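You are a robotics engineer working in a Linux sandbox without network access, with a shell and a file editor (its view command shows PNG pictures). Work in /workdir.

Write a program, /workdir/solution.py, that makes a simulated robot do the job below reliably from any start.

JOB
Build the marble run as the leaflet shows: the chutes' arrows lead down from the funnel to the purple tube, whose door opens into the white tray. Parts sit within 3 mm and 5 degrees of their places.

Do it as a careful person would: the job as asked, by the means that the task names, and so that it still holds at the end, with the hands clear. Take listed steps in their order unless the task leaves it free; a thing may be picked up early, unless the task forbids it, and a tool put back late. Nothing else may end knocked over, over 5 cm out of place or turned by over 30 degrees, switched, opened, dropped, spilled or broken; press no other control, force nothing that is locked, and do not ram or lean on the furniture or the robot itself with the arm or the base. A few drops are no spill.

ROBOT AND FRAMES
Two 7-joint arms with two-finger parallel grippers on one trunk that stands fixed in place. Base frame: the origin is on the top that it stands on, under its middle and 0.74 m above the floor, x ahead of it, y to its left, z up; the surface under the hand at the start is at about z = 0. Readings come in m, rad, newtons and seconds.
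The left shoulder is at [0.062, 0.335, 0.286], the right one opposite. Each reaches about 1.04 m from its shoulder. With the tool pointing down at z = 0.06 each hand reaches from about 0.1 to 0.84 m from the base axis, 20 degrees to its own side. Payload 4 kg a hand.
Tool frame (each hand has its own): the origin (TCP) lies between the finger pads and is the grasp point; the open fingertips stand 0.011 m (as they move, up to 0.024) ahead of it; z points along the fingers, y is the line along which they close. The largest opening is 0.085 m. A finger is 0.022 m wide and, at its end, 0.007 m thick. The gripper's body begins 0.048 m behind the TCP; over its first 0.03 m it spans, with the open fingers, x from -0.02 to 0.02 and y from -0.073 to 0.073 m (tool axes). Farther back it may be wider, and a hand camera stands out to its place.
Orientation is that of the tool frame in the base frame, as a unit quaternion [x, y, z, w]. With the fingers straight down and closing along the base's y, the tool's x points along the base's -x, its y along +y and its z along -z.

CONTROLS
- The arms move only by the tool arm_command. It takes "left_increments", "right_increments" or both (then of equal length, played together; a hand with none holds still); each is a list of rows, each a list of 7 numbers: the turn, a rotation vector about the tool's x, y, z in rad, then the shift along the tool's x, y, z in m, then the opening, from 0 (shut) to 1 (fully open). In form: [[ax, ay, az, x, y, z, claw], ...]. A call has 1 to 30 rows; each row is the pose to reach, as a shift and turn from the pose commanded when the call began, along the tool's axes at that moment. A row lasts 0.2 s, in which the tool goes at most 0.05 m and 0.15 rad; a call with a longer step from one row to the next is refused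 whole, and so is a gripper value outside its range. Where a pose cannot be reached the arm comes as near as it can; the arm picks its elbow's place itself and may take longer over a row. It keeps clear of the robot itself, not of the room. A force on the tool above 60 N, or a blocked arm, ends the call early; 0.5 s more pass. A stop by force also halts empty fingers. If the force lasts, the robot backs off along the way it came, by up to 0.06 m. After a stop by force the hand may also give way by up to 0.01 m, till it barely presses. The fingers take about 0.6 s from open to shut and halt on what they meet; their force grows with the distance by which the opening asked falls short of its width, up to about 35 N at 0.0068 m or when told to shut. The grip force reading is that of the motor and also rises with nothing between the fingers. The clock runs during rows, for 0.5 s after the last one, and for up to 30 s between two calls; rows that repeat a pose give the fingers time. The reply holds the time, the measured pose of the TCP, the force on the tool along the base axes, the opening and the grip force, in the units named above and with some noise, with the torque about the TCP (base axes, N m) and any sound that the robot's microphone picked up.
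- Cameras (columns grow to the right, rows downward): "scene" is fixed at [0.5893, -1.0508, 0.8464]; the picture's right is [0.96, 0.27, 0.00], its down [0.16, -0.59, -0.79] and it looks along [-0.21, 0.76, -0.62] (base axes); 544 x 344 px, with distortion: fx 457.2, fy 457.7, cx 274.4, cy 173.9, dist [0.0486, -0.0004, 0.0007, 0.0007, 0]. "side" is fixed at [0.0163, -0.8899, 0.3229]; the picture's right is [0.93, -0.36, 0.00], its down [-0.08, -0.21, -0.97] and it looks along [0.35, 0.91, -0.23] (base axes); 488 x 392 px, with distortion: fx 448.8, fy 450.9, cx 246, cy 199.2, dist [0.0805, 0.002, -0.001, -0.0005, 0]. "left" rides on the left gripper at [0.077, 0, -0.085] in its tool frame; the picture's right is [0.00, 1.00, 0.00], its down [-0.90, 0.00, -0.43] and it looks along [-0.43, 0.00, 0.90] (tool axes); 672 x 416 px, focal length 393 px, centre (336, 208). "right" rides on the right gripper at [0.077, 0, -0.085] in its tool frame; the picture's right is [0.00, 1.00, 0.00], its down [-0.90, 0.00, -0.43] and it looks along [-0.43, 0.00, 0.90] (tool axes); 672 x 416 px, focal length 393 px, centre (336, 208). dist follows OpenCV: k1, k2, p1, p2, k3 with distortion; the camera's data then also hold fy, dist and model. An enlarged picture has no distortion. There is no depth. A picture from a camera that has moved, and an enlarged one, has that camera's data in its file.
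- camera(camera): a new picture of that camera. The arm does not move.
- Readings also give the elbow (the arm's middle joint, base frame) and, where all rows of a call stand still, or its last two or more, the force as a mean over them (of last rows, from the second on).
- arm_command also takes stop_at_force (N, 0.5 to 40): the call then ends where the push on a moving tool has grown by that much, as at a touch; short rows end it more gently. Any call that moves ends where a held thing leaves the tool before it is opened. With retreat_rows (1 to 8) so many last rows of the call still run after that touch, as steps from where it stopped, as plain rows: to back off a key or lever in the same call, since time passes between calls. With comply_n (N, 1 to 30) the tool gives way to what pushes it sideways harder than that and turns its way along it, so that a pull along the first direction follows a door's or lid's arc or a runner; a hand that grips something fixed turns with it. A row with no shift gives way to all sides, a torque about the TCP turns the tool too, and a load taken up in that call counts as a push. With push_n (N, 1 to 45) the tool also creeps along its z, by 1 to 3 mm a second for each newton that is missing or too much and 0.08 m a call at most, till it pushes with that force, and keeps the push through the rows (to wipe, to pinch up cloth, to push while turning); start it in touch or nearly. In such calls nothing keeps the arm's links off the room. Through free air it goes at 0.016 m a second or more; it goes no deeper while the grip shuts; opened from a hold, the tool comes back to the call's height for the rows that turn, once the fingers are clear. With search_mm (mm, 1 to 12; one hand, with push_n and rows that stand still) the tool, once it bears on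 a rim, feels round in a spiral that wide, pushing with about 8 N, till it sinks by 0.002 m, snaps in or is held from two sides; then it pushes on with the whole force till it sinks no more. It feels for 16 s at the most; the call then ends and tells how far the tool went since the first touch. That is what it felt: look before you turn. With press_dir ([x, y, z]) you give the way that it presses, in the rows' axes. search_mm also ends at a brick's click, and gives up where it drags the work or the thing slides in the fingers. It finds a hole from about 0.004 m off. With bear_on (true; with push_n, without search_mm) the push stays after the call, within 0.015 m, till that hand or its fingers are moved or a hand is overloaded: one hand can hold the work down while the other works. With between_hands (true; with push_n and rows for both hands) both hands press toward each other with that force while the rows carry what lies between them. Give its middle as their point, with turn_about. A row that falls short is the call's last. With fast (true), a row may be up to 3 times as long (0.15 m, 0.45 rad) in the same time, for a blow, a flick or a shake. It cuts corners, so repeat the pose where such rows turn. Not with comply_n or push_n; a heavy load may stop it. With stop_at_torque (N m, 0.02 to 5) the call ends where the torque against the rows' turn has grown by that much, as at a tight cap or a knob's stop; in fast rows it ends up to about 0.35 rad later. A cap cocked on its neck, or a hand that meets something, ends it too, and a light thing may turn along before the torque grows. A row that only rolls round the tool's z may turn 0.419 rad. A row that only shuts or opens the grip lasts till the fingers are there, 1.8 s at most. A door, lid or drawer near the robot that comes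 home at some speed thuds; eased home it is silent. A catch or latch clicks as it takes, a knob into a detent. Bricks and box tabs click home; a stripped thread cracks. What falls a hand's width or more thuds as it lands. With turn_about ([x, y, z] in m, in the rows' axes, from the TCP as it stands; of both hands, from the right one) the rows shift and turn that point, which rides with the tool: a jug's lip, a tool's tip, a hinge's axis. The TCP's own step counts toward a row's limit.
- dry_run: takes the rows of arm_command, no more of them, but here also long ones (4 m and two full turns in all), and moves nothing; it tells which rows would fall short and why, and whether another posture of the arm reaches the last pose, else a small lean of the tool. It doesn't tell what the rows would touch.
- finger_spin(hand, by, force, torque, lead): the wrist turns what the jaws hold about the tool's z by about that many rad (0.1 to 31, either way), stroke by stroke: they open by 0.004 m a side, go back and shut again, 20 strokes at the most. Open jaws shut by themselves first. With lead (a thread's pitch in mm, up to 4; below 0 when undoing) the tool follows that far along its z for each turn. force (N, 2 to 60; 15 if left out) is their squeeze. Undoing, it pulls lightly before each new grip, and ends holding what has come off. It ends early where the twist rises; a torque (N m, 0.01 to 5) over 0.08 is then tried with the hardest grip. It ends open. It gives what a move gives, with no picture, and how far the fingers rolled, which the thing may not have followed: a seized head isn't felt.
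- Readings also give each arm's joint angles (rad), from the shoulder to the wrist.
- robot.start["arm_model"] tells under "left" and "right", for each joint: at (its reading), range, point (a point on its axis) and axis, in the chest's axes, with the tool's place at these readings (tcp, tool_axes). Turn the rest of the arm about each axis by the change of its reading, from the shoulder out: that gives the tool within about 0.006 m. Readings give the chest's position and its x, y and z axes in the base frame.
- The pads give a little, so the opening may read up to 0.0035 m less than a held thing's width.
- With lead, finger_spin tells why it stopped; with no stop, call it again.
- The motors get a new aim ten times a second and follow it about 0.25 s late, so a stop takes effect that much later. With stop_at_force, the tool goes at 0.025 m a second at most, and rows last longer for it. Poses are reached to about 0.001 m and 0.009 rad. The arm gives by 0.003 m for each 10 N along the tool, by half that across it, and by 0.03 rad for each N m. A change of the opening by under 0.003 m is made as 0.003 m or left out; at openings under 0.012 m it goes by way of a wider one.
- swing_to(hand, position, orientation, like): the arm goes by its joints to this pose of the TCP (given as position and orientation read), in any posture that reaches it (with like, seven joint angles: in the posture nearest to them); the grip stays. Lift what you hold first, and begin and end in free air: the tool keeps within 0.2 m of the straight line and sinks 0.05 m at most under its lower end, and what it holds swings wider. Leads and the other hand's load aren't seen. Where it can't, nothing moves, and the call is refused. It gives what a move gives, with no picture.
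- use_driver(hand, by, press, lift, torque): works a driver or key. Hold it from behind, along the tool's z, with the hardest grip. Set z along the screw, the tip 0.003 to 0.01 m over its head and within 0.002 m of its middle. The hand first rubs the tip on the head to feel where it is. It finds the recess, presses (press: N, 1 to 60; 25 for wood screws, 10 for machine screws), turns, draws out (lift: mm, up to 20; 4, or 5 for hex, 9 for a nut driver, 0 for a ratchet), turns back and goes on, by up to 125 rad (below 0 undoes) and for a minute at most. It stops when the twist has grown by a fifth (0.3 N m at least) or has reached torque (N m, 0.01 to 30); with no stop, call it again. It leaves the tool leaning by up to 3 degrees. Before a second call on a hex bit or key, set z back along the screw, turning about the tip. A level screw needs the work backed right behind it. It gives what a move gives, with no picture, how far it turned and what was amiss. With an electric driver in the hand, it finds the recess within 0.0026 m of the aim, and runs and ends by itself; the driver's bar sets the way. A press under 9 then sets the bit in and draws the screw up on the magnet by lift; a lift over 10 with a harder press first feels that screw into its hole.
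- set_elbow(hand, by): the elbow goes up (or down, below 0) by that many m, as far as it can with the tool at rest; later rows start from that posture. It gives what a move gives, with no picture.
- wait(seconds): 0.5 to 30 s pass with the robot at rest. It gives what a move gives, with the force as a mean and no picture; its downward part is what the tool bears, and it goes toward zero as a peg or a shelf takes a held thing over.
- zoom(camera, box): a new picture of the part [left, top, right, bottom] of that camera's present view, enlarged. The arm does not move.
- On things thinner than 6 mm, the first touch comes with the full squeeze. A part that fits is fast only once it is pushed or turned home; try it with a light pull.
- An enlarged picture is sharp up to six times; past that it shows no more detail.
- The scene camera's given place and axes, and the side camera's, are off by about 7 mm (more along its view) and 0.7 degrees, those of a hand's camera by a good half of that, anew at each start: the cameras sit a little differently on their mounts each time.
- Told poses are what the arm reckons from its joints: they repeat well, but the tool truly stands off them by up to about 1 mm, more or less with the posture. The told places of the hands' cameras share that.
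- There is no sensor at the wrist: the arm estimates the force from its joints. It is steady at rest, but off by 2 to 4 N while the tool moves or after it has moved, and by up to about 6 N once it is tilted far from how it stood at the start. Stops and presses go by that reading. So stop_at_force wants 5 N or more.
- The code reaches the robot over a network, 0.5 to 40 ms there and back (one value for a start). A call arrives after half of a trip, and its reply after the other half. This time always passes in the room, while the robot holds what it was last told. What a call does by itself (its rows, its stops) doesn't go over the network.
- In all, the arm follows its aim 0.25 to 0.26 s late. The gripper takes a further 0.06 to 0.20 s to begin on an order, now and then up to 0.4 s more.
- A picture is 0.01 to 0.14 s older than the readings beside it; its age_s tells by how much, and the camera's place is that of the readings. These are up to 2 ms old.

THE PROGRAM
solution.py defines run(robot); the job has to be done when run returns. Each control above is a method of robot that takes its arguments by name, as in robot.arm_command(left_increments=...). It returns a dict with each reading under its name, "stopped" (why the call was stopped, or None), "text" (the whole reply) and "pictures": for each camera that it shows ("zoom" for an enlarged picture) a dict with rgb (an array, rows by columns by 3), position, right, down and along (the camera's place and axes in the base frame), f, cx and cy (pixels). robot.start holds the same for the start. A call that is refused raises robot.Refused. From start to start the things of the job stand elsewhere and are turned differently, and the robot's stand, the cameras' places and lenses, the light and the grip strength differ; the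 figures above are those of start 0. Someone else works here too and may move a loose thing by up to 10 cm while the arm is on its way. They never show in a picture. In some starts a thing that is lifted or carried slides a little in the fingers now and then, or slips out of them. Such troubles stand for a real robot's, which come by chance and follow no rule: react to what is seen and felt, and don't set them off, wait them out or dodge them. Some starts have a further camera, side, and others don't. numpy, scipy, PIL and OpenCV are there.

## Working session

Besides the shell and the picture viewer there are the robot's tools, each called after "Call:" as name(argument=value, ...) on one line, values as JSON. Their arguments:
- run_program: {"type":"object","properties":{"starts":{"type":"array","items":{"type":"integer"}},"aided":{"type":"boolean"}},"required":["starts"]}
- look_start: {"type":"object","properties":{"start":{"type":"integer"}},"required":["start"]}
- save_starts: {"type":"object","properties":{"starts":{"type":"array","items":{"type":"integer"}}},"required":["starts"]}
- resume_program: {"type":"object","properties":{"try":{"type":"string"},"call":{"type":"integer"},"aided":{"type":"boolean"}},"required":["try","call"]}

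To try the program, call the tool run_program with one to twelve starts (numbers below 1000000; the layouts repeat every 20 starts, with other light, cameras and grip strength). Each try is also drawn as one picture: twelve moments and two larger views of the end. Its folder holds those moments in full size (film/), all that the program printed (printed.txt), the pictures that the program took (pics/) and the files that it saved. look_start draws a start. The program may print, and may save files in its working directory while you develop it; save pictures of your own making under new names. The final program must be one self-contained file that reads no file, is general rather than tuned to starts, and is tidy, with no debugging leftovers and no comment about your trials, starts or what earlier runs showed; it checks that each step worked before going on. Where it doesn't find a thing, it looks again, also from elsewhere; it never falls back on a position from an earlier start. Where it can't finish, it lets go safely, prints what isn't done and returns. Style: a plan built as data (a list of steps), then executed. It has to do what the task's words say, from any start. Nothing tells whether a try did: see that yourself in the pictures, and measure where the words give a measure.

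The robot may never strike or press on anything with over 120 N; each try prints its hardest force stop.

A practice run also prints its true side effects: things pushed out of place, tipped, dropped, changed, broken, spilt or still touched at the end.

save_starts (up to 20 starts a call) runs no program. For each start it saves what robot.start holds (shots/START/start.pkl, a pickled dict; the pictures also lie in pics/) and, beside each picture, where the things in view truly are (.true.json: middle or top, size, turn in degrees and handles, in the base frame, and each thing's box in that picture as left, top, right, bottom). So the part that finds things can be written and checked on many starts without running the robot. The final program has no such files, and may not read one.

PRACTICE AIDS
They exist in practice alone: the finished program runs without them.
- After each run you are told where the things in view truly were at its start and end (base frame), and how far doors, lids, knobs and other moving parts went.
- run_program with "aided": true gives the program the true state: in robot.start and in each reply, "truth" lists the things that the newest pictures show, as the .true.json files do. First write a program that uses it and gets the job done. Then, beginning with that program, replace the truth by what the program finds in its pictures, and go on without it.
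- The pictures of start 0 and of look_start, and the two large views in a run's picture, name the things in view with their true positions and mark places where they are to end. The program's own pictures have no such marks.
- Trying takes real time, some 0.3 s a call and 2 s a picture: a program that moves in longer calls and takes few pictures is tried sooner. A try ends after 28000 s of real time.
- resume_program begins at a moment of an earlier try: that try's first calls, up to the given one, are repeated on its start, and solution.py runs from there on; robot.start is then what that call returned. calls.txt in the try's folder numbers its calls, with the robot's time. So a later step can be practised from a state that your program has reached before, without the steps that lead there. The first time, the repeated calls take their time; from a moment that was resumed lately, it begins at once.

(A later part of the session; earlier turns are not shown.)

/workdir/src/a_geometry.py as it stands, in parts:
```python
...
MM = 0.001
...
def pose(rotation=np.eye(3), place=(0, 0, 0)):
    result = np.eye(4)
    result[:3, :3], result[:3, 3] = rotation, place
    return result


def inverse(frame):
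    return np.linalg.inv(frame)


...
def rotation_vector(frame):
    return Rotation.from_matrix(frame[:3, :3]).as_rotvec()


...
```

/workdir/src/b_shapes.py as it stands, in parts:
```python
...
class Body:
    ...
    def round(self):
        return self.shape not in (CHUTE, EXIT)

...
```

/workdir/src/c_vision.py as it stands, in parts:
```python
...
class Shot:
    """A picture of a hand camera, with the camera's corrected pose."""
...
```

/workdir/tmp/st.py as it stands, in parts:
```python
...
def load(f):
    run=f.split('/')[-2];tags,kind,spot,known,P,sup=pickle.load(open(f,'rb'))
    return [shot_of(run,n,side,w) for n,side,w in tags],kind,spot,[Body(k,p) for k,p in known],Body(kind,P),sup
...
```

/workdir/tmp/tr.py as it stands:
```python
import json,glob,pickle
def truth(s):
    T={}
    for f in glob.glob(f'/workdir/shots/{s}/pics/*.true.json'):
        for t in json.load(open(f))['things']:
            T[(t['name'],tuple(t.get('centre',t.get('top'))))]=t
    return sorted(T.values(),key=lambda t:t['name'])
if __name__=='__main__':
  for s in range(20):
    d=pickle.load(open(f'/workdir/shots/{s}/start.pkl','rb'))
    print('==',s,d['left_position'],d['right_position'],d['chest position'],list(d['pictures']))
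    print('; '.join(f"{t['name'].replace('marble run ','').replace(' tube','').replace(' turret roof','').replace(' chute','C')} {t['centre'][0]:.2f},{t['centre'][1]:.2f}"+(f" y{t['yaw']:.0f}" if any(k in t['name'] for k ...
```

```bash
cd /workdir; awk '/===== Step\(kind=.red chute/{p=1} p' runs/022_start1001/log.txt | cut -c1-200 | head -130
```

```text
[303 508] ===== Step(kind='red chute', level=4, columns=('left', 'tray'))
[305 512] inspect left red chute [305.9 185.9  22. ] yaw 60.2 lean 0.0 -> ('red chute [306.5 185.3  22. ] yaw 59.8 lean 0.0', [0.95])
[308 518]     fit yellow rim d(tool) [ 0.21  0.2  -0.05] r [ 0. -0.  0.] sup 0.88
[308 518]     fit orange rim d(tool) [ 0.02 -1.08 -0.01] r [ 0. -0.  0.] sup 0.97
[310 520]     fit yellow rim d(tool) [ 0.38  0.03 -0.08] r [ 0. -0.  0.] sup 0.89
[310 520]     fit orange rim d(tool) [ 0.65 -1.11 -0.14] r [ 0. -0.  0.] sup 0.99
[310 520]   seat [ 0.37  0.13  0.2  -0.35  1.17  0.04]
[313 526]     fit red chute d(tool) [-0.39  0.03  0.08] r [-0.01  0.   -0.06] sup 0.91
[313 526] pick left cost 1.32 yaw -120 tilt -12 
[316 532] picked w 0.026
[319 538]     fit red chute d(tool) [-1.18  0.04 -5.9 ] r [-0.    0.08 -0.02] sup 0.90
[319 538]     fit red chute d(tool) [ 0.07 -0.01 -0.03] r [0.   0.08 0.02] sup 0.88
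[319 538]     fit red chute d(tool) [-0.56 -0.   -2.95] r [0.01 0.08 0.03] sup 0.89
[319 538]     fit red chute d(tool) [-4.22 -0.17 -2.08] r [-0.03 -1.48 -0.15] sup 0.56
[319 538]     fit red chute d(tool) [-1.84  0.66 -2.21] r [0.02 1.23 0.12] sup 0.42
[319 538]     fit red chute d(tool) [-4.57 -1.61 -2.45] r [-0.1   0.91 -0.46] sup 0.38
[319 538]     fit red chute d(tool) [-2.61  2.18  1.32] r [-0.07  3.87 -0.29] sup 0.35
[319 538]     fit red chute d(tool) [ 0.   -0.02  0.  ] r [0.01 0.   0.03] sup 0.89
[319 538]     best 0.87 0.51 0.37 0.33 0.28 red chute [407.8 -32.2 225. ] yaw -145.5 lean 0.3
[319 538]   load [ 6.9  -0.49 33.97] [-11.97  -0.12] 
[320 541]     cmd [ -2.41  -0.66 -10.13] f [ 0.1 -0.4 -0.2]  
[321 544]     cmd [ 0.11 -0.3  -0.35] f [-0.1 -0.1  1.4]  
[321 544]   INSERT [ 0.26 -0.23 -0.38]
[325 548]     fit red rim d(tool) [-0.32  0.4   0.  ] r [ 0.  0. -0.] sup 0.91
[325 548]     fit red rim d(tool) [-0.38  0.36  0.  ] r [ 0.  0. -0.] sup 0.98
[327 550]     fit red rim d(tool) [-0.67  0.03 -0.  ] r [ 0. -0. -0.] sup 0.80
[327 550]     fit red rim d(tool) [-0.92  0.35 -0.  ] r [ 0. -0. -0.] sup 0.97
[327 550]   CHECK [-0.36 -0.48 -0.41 -0.37 -0.62 -0.01]
[327 550]   SITS red chute True
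[327 550] ===== Step(kind='pink roof', level=5, columns=('tray',))
[331 557] inspect right pink roof [ 516.5 -445.8   19. ] yaw 0.0 lean 0.0 -> ('pink roof [ 516.5 -445.6   19. ] yaw 0.0 lean 0.0', [0.93])
[333 560]     fit red rim d(tool) [-0.17  0.18  0.  ] r [ 0. -0.  0.] sup 0.89
[335 562]     fit red rim d(tool) [-0.4  -0.36  0.  ] r [ 0. -0.  0.] sup 0.82
[335 562]   seat [-0.21 -0.56 -0.73]
[338 567]     fit pink roof d(tool) [-0.19 -0.27  0.  ] r [0. 0. 0.] sup 0.96
[338 567] pick right cost 0.67 yaw 30 tilt 0 
[341 572] picked w 0.0356
[343 576]     fit pink roof d(tool) [ 0.21  0.01 -6.32] r [ 0.    0.11 -0.  ] sup 0.84
[343 576]     fit pink roof d(tool) [ 0.31  0.01 -0.37] r [0.  0.4 0. ] sup 0.87
[343 576]     fit pink roof d(tool) [-0.17  0.   -2.76] r [ 0.   -0.26 -0.  ] sup 0.95
[343 576]     fit pink roof d(tool) [-1.06 -0.03 -3.59] r [0.   0.36 0.  ] sup 0.80
[343 576]     fit pink roof d(tool) [-2.85  0.   -3.02] r [-0.    0.08  0.  ] sup 0.71
[343 576]     fit pink roof d(tool) [-4.15 -0.03 -3.02] r [-0.    0.74 -0.  ] sup 0.57
[343 576]     fit pink roof d(tool) [-4.36 -0.    1.82] r [-0.   -3.51  0.  ] sup 0.43
[343 576]     fit pink roof d(tool) [ 0.16  0.   -0.05] r [-0.    0.55 -0.  ] sup 0.89
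[343 576]     best 0.83 0.76 0.67 0.52 0.36 pink roof [360.6 -64.9 256.1] yaw 49.5 lean 0.2
[343 576]   load [-0.79  0.04 32.96] [0.17 0.03] 
[344 578]     cmd [ -0.31   0.26 -10.67] f [-2.8  0.3  0.2]  
[345 581]     cmd [0.66 0.18 0.24] f [-1.2 -0.9  0.8]  ): the force on the tool changed by as mu
[345 581]   INSERT [0.55 0.03 0.23]
[349 585]     fit pink roof d(tool) [ 1.39  0.12 -0.01] r [0. 0. 0.] sup 0.99
[351 587]     fit pink roof d(tool) [ 1.44 -0.22  0.  ] r [-0. -0.  0.] sup 0.90
[351 587]   CHECK [ 0.27  1.2  -0.42]
[351 587]   SITS pink roof True
[351 587] ===== Step(kind='teal funnel', level=5, columns=('left',))
[354 596] inspect left teal funnel [ 144.2 -157.6   19. ] yaw 0.0 lean 0.0 -> ('teal funnel [ 144.2 -157.5   19. ] yaw 0.0 lean 0.0', [0.97])
[356 599]     fit red rim d(tool) [ 0.23 -0.43 -0.  ] r [-0. -0.  0.] sup 0.93
[358 601]     fit red rim d(tool) [ 0.13 -1.24 -0.  ] r [-0. -0.  0.] sup 0.86
[358 601]   seat [ 0.32  0.85 -1.17]
[360 605]     fit teal funnel d(tool) [ 0.16  0.18 -0.  ] r [0. 0. 0.] sup 0.85
[360 605] pick left cost 0.13 yaw -75 tilt 0 
[363 610] picked w 0.0576
[365 614]     fit teal funnel d(tool) [ 0.81 -0.08 -6.91] r [0.  0.3 0. ] sup 0.91
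[365 614]     fit teal funnel d(tool) [ 0.72 -0.07 -0.88] r [-0.    0.28  0.  ] sup 0.91
[365 614]     fit teal funnel d(tool) [ 0.48 -0.07 -3.66] r [-0.    0.07  0.  ] sup 0.91
[365 614]     fit teal funnel d(tool) [-4.86 -1.71 -1.88] r [ 0.   -2.28  0.  ] sup 0.54
[365 614]     fit teal funnel d(tool) [-4.03 -0.26 -3.61] r [ 0.  -1.4  0. ] sup 0.49
[365 614]     fit teal funnel d(tool) [-2.78  2.04 -2.53] r [-0.    4.55  0.  ] sup 0.28
[365 614]     fit teal funnel d(tool) [-2.55 -0.23 -3.15] r [-0.    4.65  0.  ] sup 0.41
[365 614]     fit teal funnel d(tool) [ 0.01 -0.    0.  ] r [ 0.    0.01 -0.  ] sup 0.91
[365 614]     best 0.85 0.86 0.48 0.43 0.22 0.34 0.86 teal funnel [452.1   0.4 257.8] yaw 34.8 lean 0.1
[365 614]   load [ 1.37 -0.54 38.88] [ 0.36 -0.05] 
[366 616]     cmd [  0.74   0.48 -11.1 ] f [-0.8  0.8 -0.1]  
[367 620]     cmd [ 0.68 -0.07 -3.1 ] f [ 0.1 -0.3 -0.4]  : the force on the tool changed by as muc
[368 620]     fit teal funnel d(tool) [ 0.16  0.   -6.15] r [-0.    0.04  0.  ] sup 0.88
[368 620]     fit teal funnel d(tool) [ 0.09  0.01 -0.14] r [ 0.    0.03 -0.  ] sup 0.88
[368 620]     fit teal funnel d(tool) [ 0.01 -0.   -3.06] r [ 0.   -0.06 -0.  ] sup 0.88
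[368 620]     fit teal funnel d(tool) [-4.99  1.15 -1.78] r [ 0.   -2.72  0.  ] sup 0.57
[368 620]     fit teal funnel d(tool) [-4.61 -0.19 -3.01] r [ 0.   -1.61  0.  ] sup 0.50
[368 620]     fit teal funnel d(tool) [-3.03  1.84 -2.77] r [-0.    3.91 -0.  ] sup 0.33
[368 620]     fit teal funnel d(tool) [-2.96  0.   -2.96] r [-0.   4.3 -0. ] sup 0.42
[368 620]     fit teal funnel d(tool) [-0.03 -0.    0.03] r [ 0.   -0.02 -0.  ] sup 0.88
[368 620]     best 0.88 0.51 0.45 0.27 0.35 teal funnel [452.1  -0.8 217.9] yaw 34.8 lean 0.1
[368 620]   load [ 1.43 -0.53 38.9 ] [ 0.32 -0.05] 
[369 622]     cmd [ 0.92 -0.12 -2.87] f [-1.04  0.2   7.05] push 
[370 622]     fit teal funnel d(tool) [ 0.07  0.02 -6.17] r [-0.   -0.09  0.  ] sup 0.89
[370 622]     fit teal funnel d(tool) [ 0.    0.01 -0.15] r [-0.  -0.1  0. ] sup 0.90
[370 622]     fit teal funnel d(tool) [-0.06  0.01 -3.06] r [-0.   -0.16  0.  ] sup 0.90
[370 622]     fit teal funnel d(tool) [-5.04  1.19 -1.73] r [-0.   -2.74 -0.  ] sup 0.56
[370 622]     fit teal funnel d(tool) [-4.63 -0.13 -3.07] r [-0.   -1.98 -0.  ] sup 0.54
[370 622]     fit teal funnel d(tool) [-2.75  1.88 -2.65] r [ 0.    4.36 -0.  ] sup 0.34
[370 622]     fit teal funnel d(tool) [-2.88  0.03 -3.2 ] r [ 0.    4.21 -0.  ] sup 0.42
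[370 622]     fit teal funnel d(tool) [ 0.03 -0.    0.02] r [-0.    0.05  0.  ] sup 0.90
[370 622]     best 0.89 0.50 0.49 0.27 0.35 teal funnel [452.4  -0.9 217.5] yaw 34.7 lean 0.2
[370 622]   load [ 1.41 -0.53 38.87] [ 0.39 -0.05] 
[371 640]     cmd [ 0.62  0.58 -2.51] f [0.69 0.49 7.18] search 
[372 640]     fit teal funnel d(tool) [ 0.2   0.   -6.18] r [-0.    0.05  0.  ] sup 0.86
[372 640]     fit teal funnel d(tool) [ 0.1   0.01 -0.15] r [-0.    0.02  0.  ] sup 0.87
[372 640]     fit teal funnel d(tool) [ 0.05  0.01 -3.1 ] r [ 0.   -0.05 -0.  ] sup 0.88
[372 640]     fit teal funnel d(tool) [-5.19  1.14 -1.78] r [-0.   -2.88  0.  ] sup 0.50
[372 640]     fit teal funnel d(tool) [-4.57 -0.07 -2.98] r [-0.   -1.52 -0.  ] sup 0.49
[372 640]     fit teal funnel d(tool) [-3.58  1.57 -3.11] r [-0.   2.1  0. ] sup 0.36
[372 640]     fit teal funnel d(tool) [-2.96 -0.42 -2.87] r [ 0.    4.38 -0.  ] sup 0.39
[372 640]     fit teal funnel d(tool) [-0.05 -0.    0.03] r [-0.   -0.04 -0.  ] sup 0.87
[372 640]     best 0.89 0.44 0.44 0.31 0.32 teal funnel [451.8  -1.4 217.8] yaw 33.5 lean 0.1
[372 640]   load [ 1.13 -0.58 38.5 ] [ 0.62 -0.05] 
[373 657]     cmd [-1.29  0.78 -2.6 ] f [2.23 0.92 7.15] search 
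[374 657]     fit teal funnel d(tool) [ 0.34  0.   -6.25] r [0.   0.16 0.  ] sup 0.86
[374 657]     fit teal funnel d(tool) [ 0.21  0.01 -0.21] r [-0.    0.12  0.  ] sup 0.86
[374 657]     fit teal funnel d(tool) [ 0.18  0.01 -3.16] r [-0.    0.05  0.  ] sup 0.87
[374 657]     fit teal funnel d(tool) [-5.09  1.16 -1.81] r [ 0.   -2.74  0.  ] sup 0.50
[374 657]     fit teal funnel d(tool) [-4.48 -0.02 -3.05] r [-0.   -1.53 -0.  ] sup 0.53
[374 657]     fit teal funnel d(tool) [-3.18  1.75 -2.71] r [-0.    3.08  0.  ] sup 0.34
[374 657]     fit teal funnel d(tool) [-2.79 -0.07 -3.  ] r [-0.    4.48  0.  ] sup 0.41
[374 657]     fit teal funnel d(tool) [-0.04 -0.    0.03] r [-0.   -0.03 -0.  ] sup 0.86
[374 657]     best 0.88 0.44 0.48 0.28 0.34 teal funnel [450.3  -0.5 217.8] yaw 34.6 lean 0.3
[374 657]   load [ 1.14 -0.58 37.77] [ 0.56 -0.05] 
[375 674]     cmd [-0.72  5.36 -4.93] f [2.43 0.11 6.43] search 
[376 674]     fit teal funnel d(tool) [ 0.19 -0.09 -6.12] r [-0.    0.03  0.  ] sup 0.86
[376 674]     fit teal funnel d(tool) [ 0.09  0.   -0.11] r [ 0.    0.02 -0.  ] sup 0.86
[376 674]     fit teal funnel d(tool) [ 0.04 -0.04 -3.04] r [ 0.   -0.05 -0.  ] sup 0.86
[376 674]     fit teal funnel d(tool) [-1.41  0.25 -4.8 ] r [ 0.  -0.9  0. ] sup 0.78
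[376 674]     fit teal funnel d(tool) [-4.58 -0.26 -2.94] r [-0.   -1.39  0.  ] sup 0.51
[376 674]     fit teal funnel d(tool) [-2.63  1.66 -2.47] r [-0.    4.58  0.  ] sup 0.34
[376 674]     fit teal funnel d(tool) [-2.9  -0.3  -3.03] r [-0.    4.33 -0.  ] sup 0.43
[376 674]     fit teal funnel d(tool) [-0.08  0.    0.06] r [-0.   -0.06  0.  ] sup 0.86
[376 674]     best 0.87 0.74 0.46 0.27 0.36 teal funnel [447.6  -4.7 220.1] yaw 34.3 lean 0.8
[376 674]   load [ 1.21 -0.58 36.97] [ 0.71 -0.05] 
[376 674] TROUBLE insert the teal funnel did not go into its seat
[377 676]     cmd [-3.66 10.59 -9.53] f [0.8 1.9 0. ]  
```

```bash
cd /workdir/tmp; python3 - <<'E'
from dv import *
L=[]
for s in range(100):
    st=pickle.load(open(f'../shots/{s}/start.pkl','rb'))
    for side in('left','right'):
        T=pose(Rotation.from_quat(st[side+'_orientation']).as_matrix(),st[side+'_position']);sh=Shot(st['pictures'][side]);D=inverse(T)@sh.tool
        L.append([*D[:3,3]/MM,*rotation_vector(D)*1e3])
L=np.array(L);print(L.mean(0),L.std(0),abs(L).max(0))
E
cd ..; sed -n '360,378p' runs/022_start1001/calls.txt | cut -c1-260; grep -E "cal |RAYS" runs/022_start1001/log.txt | cut -c1-150; grep -E "  seat|CHECK|INSERT" runs/022_start1001/log.txt | cut -c1-100 | head -60
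```

```text
[-0.03 -0.01 -0.02 -0.04 -0.2   0.18] [0.53 0.24 0.41 1.04 0.91 1.1 ] [3.1  0.53 4.9  2.93 2.51 2.82]
360 605.3 s camera
361 607.9 s arm_command
362 609.2 s arm_command
363 610.5 s arm_command
364 614.0 s arm_command
365 614.1 s zoom
366 616.5 s arm_command
367 619.5 s arm_command
368 619.6 s zoom
369 622.3 s arm_command
370 622.3 s zoom
371 639.6 s arm_command
372 639.6 s zoom
373 656.9 s arm_command
374 657.0 s zoom
375 674.3 s arm_command
376 674.3 s zoom
377 675.7 s arm_command
378 676.6 s arm_command
[33 55] RAYS 15 max 0.22
[33 55] cal right [ 0.34  3.36 -2.47] [-0.34 -2.99 -0.34] wooden base [387.2 -61.2  13. ] yaw -85.2 lean 0.0 [np.float64(0.4700000000000011), np.float
[50 86] RAYS 15 max 0.18
[50 86] cal left [  2.04  -2.58 -10.83] [  2.56 -10.11   9.52] wooden base [387.3 -61.2  13. ] yaw -85.2 lean 0.0 [np.float64(0.4700000000000011), np.
[57 123]   seat [-0.    0.05 -0.06]
[70 149]   INSERT [-1.58  0.47  0.47]
[76 156]   CHECK [-0.46 -0.5  -0.61]
[86 172]   seat [-0.18 -0.4  -0.07]
[95 189]   INSERT [-0.47  0.54  0.55]
[101 195]   CHECK [-0.06  0.44 -0.16]
[108 209]   seat [0.11 0.15 0.22]
[117 225]   INSERT [-0.05 -0.76 -0.48]
[123 231]   CHECK [ 0.62  0.22 -0.48]
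[130 241]   seat [-0.44  0.36 -0.12 -0.54 -0.21 -0.11]
[143 264]   INSERT [ 0.2   0.06 -0.97]
[150 271]   CHECK [ 0.24 -0.57  0.2   0.48 -0.31  0.85]
[160 288]   seat [ 0.51 -0.19 -0.16]
[169 305]   INSERT [ 0.   -0.27 -0.48]
[175 311]   CHECK [-0.07  0.29  0.21]
[186 336]   seat [-0.05  0.08 -0.14 -0.24 -0.32 -0.56]
[200 362]   INSERT [-0.64 -0.41  0.39]
[207 369]   CHECK [ 0.3  -0.1  -0.62  0.31  0.27 -0.44]
[214 378]   seat [ 0.09  0.12 -0.64]
[226 397]   INSERT [-0.88 -0.04  0.67]
[232 403]   CHECK [ 0.06 -0.1  -0.69]
[241 419]   seat [ 0.14  0.02 -0.12  0.23  0.02  0.29]
[251 438]   INSERT [ 0.49  0.03 -0.81]
[257 444]   CHECK [-0.91  0.15 -0.43 -0.76 -0.41 -0.48]
[263 452]   seat [ 0.07 -0.4  -0.12]
[274 471]   INSERT [ 0.49  0.3  -0.28]
[280 478]   CHECK [ 0.11 -0.42  0.1 ]
[287 486]   seat [-0.49 -0.55 -0.43]
[297 502]   INSERT [-0.02  0.06 -1.24]
[303 508]   CHECK [-1.01  0.34  0.11]
[310 520]   seat [ 0.37  0.13  0.2  -0.35  1.17  0.04]
[321 544]   INSERT [ 0.26 -0.23 -0.38]
[327 550]   CHECK [-0.36 -0.48 -0.41 -0.37 -0.62 -0.01]
[335 562]   seat [-0.21 -0.56 -0.73]
[345 581]   INSERT [0.55 0.03 0.23]
[351 587]   CHECK [ 0.27  1.2  -0.42]
[358 601]   seat [ 0.32  0.85 -1.17]
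[388 692]   seat None
[407 713]   CHECK [ 0.85  3.86 -0.32]
[411 717]   CHECK [-0.78  0.05  1.15]
[418 730]   seat [-5.9   5.53  5.9 ]
[437 750]   CHECK [-0.46  2.52  0.12]
[441 754]   CHECK [-2.4  -1.23  0.8 ]
[448 767]   seat [-5.15  4.24 10.17]
[467 787]   CHECK [-0.43  2.68 -0.46]
[471 791]   CHECK [-2.17 -1.17  0.68]
[478 804]   seat [-4.82  4.78 10.4 ]
[497 825]   CHECK [-0.57  2.41 -0.21]
[501 828]   CHECK [-2.38 -1.07  0.65]
[509 842]   seat [-5.03  4.41 10.09]
[528 863]   CHECK [-0.73  2.5  -0.41]
[532 867]   CHECK [-2.45 -1.07  0.86]
[540 880]   seat [-4.99  4.31 10.5 ]
[559 901]   CHECK [ 0.63  3.7  -0.03]
[563 905]   CHECK [-1.37  0.02  0.78]
[570 917]   seat [-5.86  5.17  6.41]
[589 938]   CHECK [-0.41  2.33 -0.39]
[593 942]   CHECK [-2.43 -1.46  0.86]
[600 954]   seat [-5.11  4.46 10.39]
[619 975]   CHECK [-0.2   2.54 -0.38]
```

Call:
save_starts(starts=[1001,1000,1002,1005])

```text
shots/1001: start.pkl, pics/000_scene.true.json, pics/000_right.true.json, pics/000_left.true.json, pics/000_side.true.json
shots/1000: start.pkl, pics/000_scene.true.json, pics/000_right.true.json, pics/000_left.true.json, pics/000_side.true.json
shots/1002: start.pkl, pics/000_scene.true.json, pics/000_right.true.json, pics/000_left.true.json, pics/000_side.true.json
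shots/1005: start.pkl, pics/000_scene.true.json, pics/000_right.true.json, pics/000_left.true.json, pics/000_side.true.json
```

```bash
cd /workdir/tmp; python3 - <<'E'
from dv import *
for s in list(range(100))+[1000,1001,1002,1005]:
    st=pickle.load(open(f'../shots/{s}/start.pkl','rb'));L=[]
    for side in('left','right'):
        T=pose(Rotation.from_quat(st[side+'_orientation']).as_matrix(),st[side+'_position']);sh=Shot(st['pictures'][side]);D=inverse(T)@sh.tool
        L.append([*D[:3,3]/MM,*rotation_vector(D)*1e3])
    L=np.array(L)
    if s<12 or s>999 or abs(L[:,:3]).max()>.9: print(s,L.round(1).ravel(),st['left_position'],st['left_orientation'],np.array(st['pictures']['left']['position']))
E
```

```text
0 [-0.3  0.  -0.1 -0.1 -0.2  2.1  0.5 -0.3  0.2  0.4  0.8  1.6] [0.4588, 0.0342, 0.2427] [-0.001, 1.0, 0.0, 0.0] [0.38 0.03 0.33]
1 [-0.2  0.1  0.  -0.3  1.4  0.4  0.7 -0.3  0.4  0.2  2.3  1.7] [0.5434, -0.0099, 0.3366] [0.0, 1.0, 0.0, 0.0] [ 0.47 -0.01  0.42]
2 [-0.7  0.5 -0.5 -1.7 -0.8 -1.1 -0.1  0.1  0.1 -1.6 -1.1  0. ] [0.4581, 0.0391, 0.2412] [0.0, 1.0, 0.0, 0.0] [0.38 0.04 0.33]
3 [-0.4  0.2 -0.   1.5 -0.1  0.1  0.6  0.   0.3  1.2  0.6  0.3] [0.4237, 0.1797, 0.26] [-0.002, 1.0, 0.0, 0.0] [0.35 0.18 0.34]
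4 [-0.5 -0.  -0.2  2.9 -0.9  0.8  0.3 -0.3  0.1  2.4 -1.8 -0.1] [0.4522, 0.081, 0.3108] [0.0, 1.0, 0.001, 0.0] [0.38 0.08 0.4 ]
5 [-0.5  0.3 -0.2  0.1  0.2  2.4  0.3 -0.5 -0.2 -0.8 -0.   1.1] [0.3976, 0.2311, 0.3339] [-0.001, 1.0, 0.0, 0.001] [0.32 0.23 0.42]
6 [-0.4  0.1 -0.4 -0.8 -1.   1.9  0.3 -0.4 -0.4 -1.  -1.2  0.8] [0.5163, 0.5807, 0.2407] [0.0, 1.0, 0.0, 0.0] [0.44 0.58 0.33]
7 [-0.6  0.   0.1 -0.7 -1.8  1.8  0.1 -0.4  0.1 -0.7 -1.2  1.6] [0.4591, 0.0298, 0.242] [-0.001, 1.0, -0.001, 0.0] [0.38 0.03 0.33]
8 [-0.5  0.  -0.4  1.  -0.3  0.6  0.2 -0.3 -0.1  0.6  0.6  0.8] [0.5007, 0.2117, 0.2458] [-0.001, 1.0, 0.0, 0.0] [0.42 0.21 0.33]
9 [-0.4  0.  -0.1  2.3 -1.6  1.3  0.3 -0.2 -0.2  1.4 -2.   0.7] [0.5418, 0.0415, 0.3389] [-0.001, 1.0, 0.001, 0.0] [0.47 0.04 0.42]
10 [-0.7  0.5 -0.  -1.5 -1.6 -1.7  0.3  0.   0.  -1.7 -1.3 -2.2] [0.4328, 0.1542, 0.3009] [0.0, 1.0, 0.0, 0.0] [0.36 0.15 0.39]
11 [-0.5 -0.  -0.1  0.4  0.1  0.9  0.6 -0.2 -0.1  1.  -0.1  1.7] [0.4572, 0.2943, 0.3434] [0.0, 1.0, 0.0, 0.001] [0.38 0.29 0.43]
22 [-3.1  0.4  4.9 -0.   0.   0.3  0.5 -0.2  0.2  0.8 -0.2 -0.3] [0.5397, 0.064, 0.3052] [-0.001, 1.0, 0.0, 0.0] [0.47 0.06 0.39]
50 [ 1.   0.2  0.6 -0.6 -0.7 -0.6  0.3  0.   0.1 -0.4 -1.2  0.1] [0.4425, 0.1253, 0.2551] [0.0, 1.0, 0.0, 0.0] [0.36 0.13 0.34]
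72 [ 1.1  0.1  0.5 -0.4 -0.6  0.4  0.1 -0.1 -0.1 -1.5 -0.8  1.1] [0.4499, 0.0955, 0.3133] [0.002, 1.0, -0.001, 0.001] [0.37 0.1  0.4 ]
78 [-1.   0.1 -0.3  0.1 -0.8 -0.3  0.1  0.1 -0.1  0.7 -2.5 -0.2] [0.4535, 0.0755, 0.3499] [0.0, 1.0, 0.0, 0.001] [0.38 0.08 0.43]
1000 [-0.5  0.1 -0.2  0.4 -0.8 -2.   0.5 -0.1  0.  -0.4 -0.8 -1.3] [0.5386, 0.0721, 0.3136] [0.0, 1.0, 0.0, 0.0] [0.46 0.07 0.4 ]
1001 [-1.4  0.2  0.9  0.  -1.  -1.2  0.4 -0.  -0.3  1.   0.  -1. ] [0.541, 0.0502, 0.2845] [0.0, 1.0, 0.0, 0.0] [0.47 0.05 0.37]
1002 [-0.3  0.2  0.1  0.8  0.4  1.6  0.6 -0.5  0.2  1.   0.8  0.3] [0.5415, 0.0429, 0.3128] [0.0, 1.0, 0.0, 0.0] [0.47 0.04 0.4 ]
1005 [-0.5  0.2  0.1  0.4 -0.9 -2.1  0.2 -0.2 -0.2  2.2 -1.3 -1.5] [0.4806, 0.4027, 0.3071] [0.0, 1.0, 0.0, 0.0] [0.4  0.4  0.39]
```

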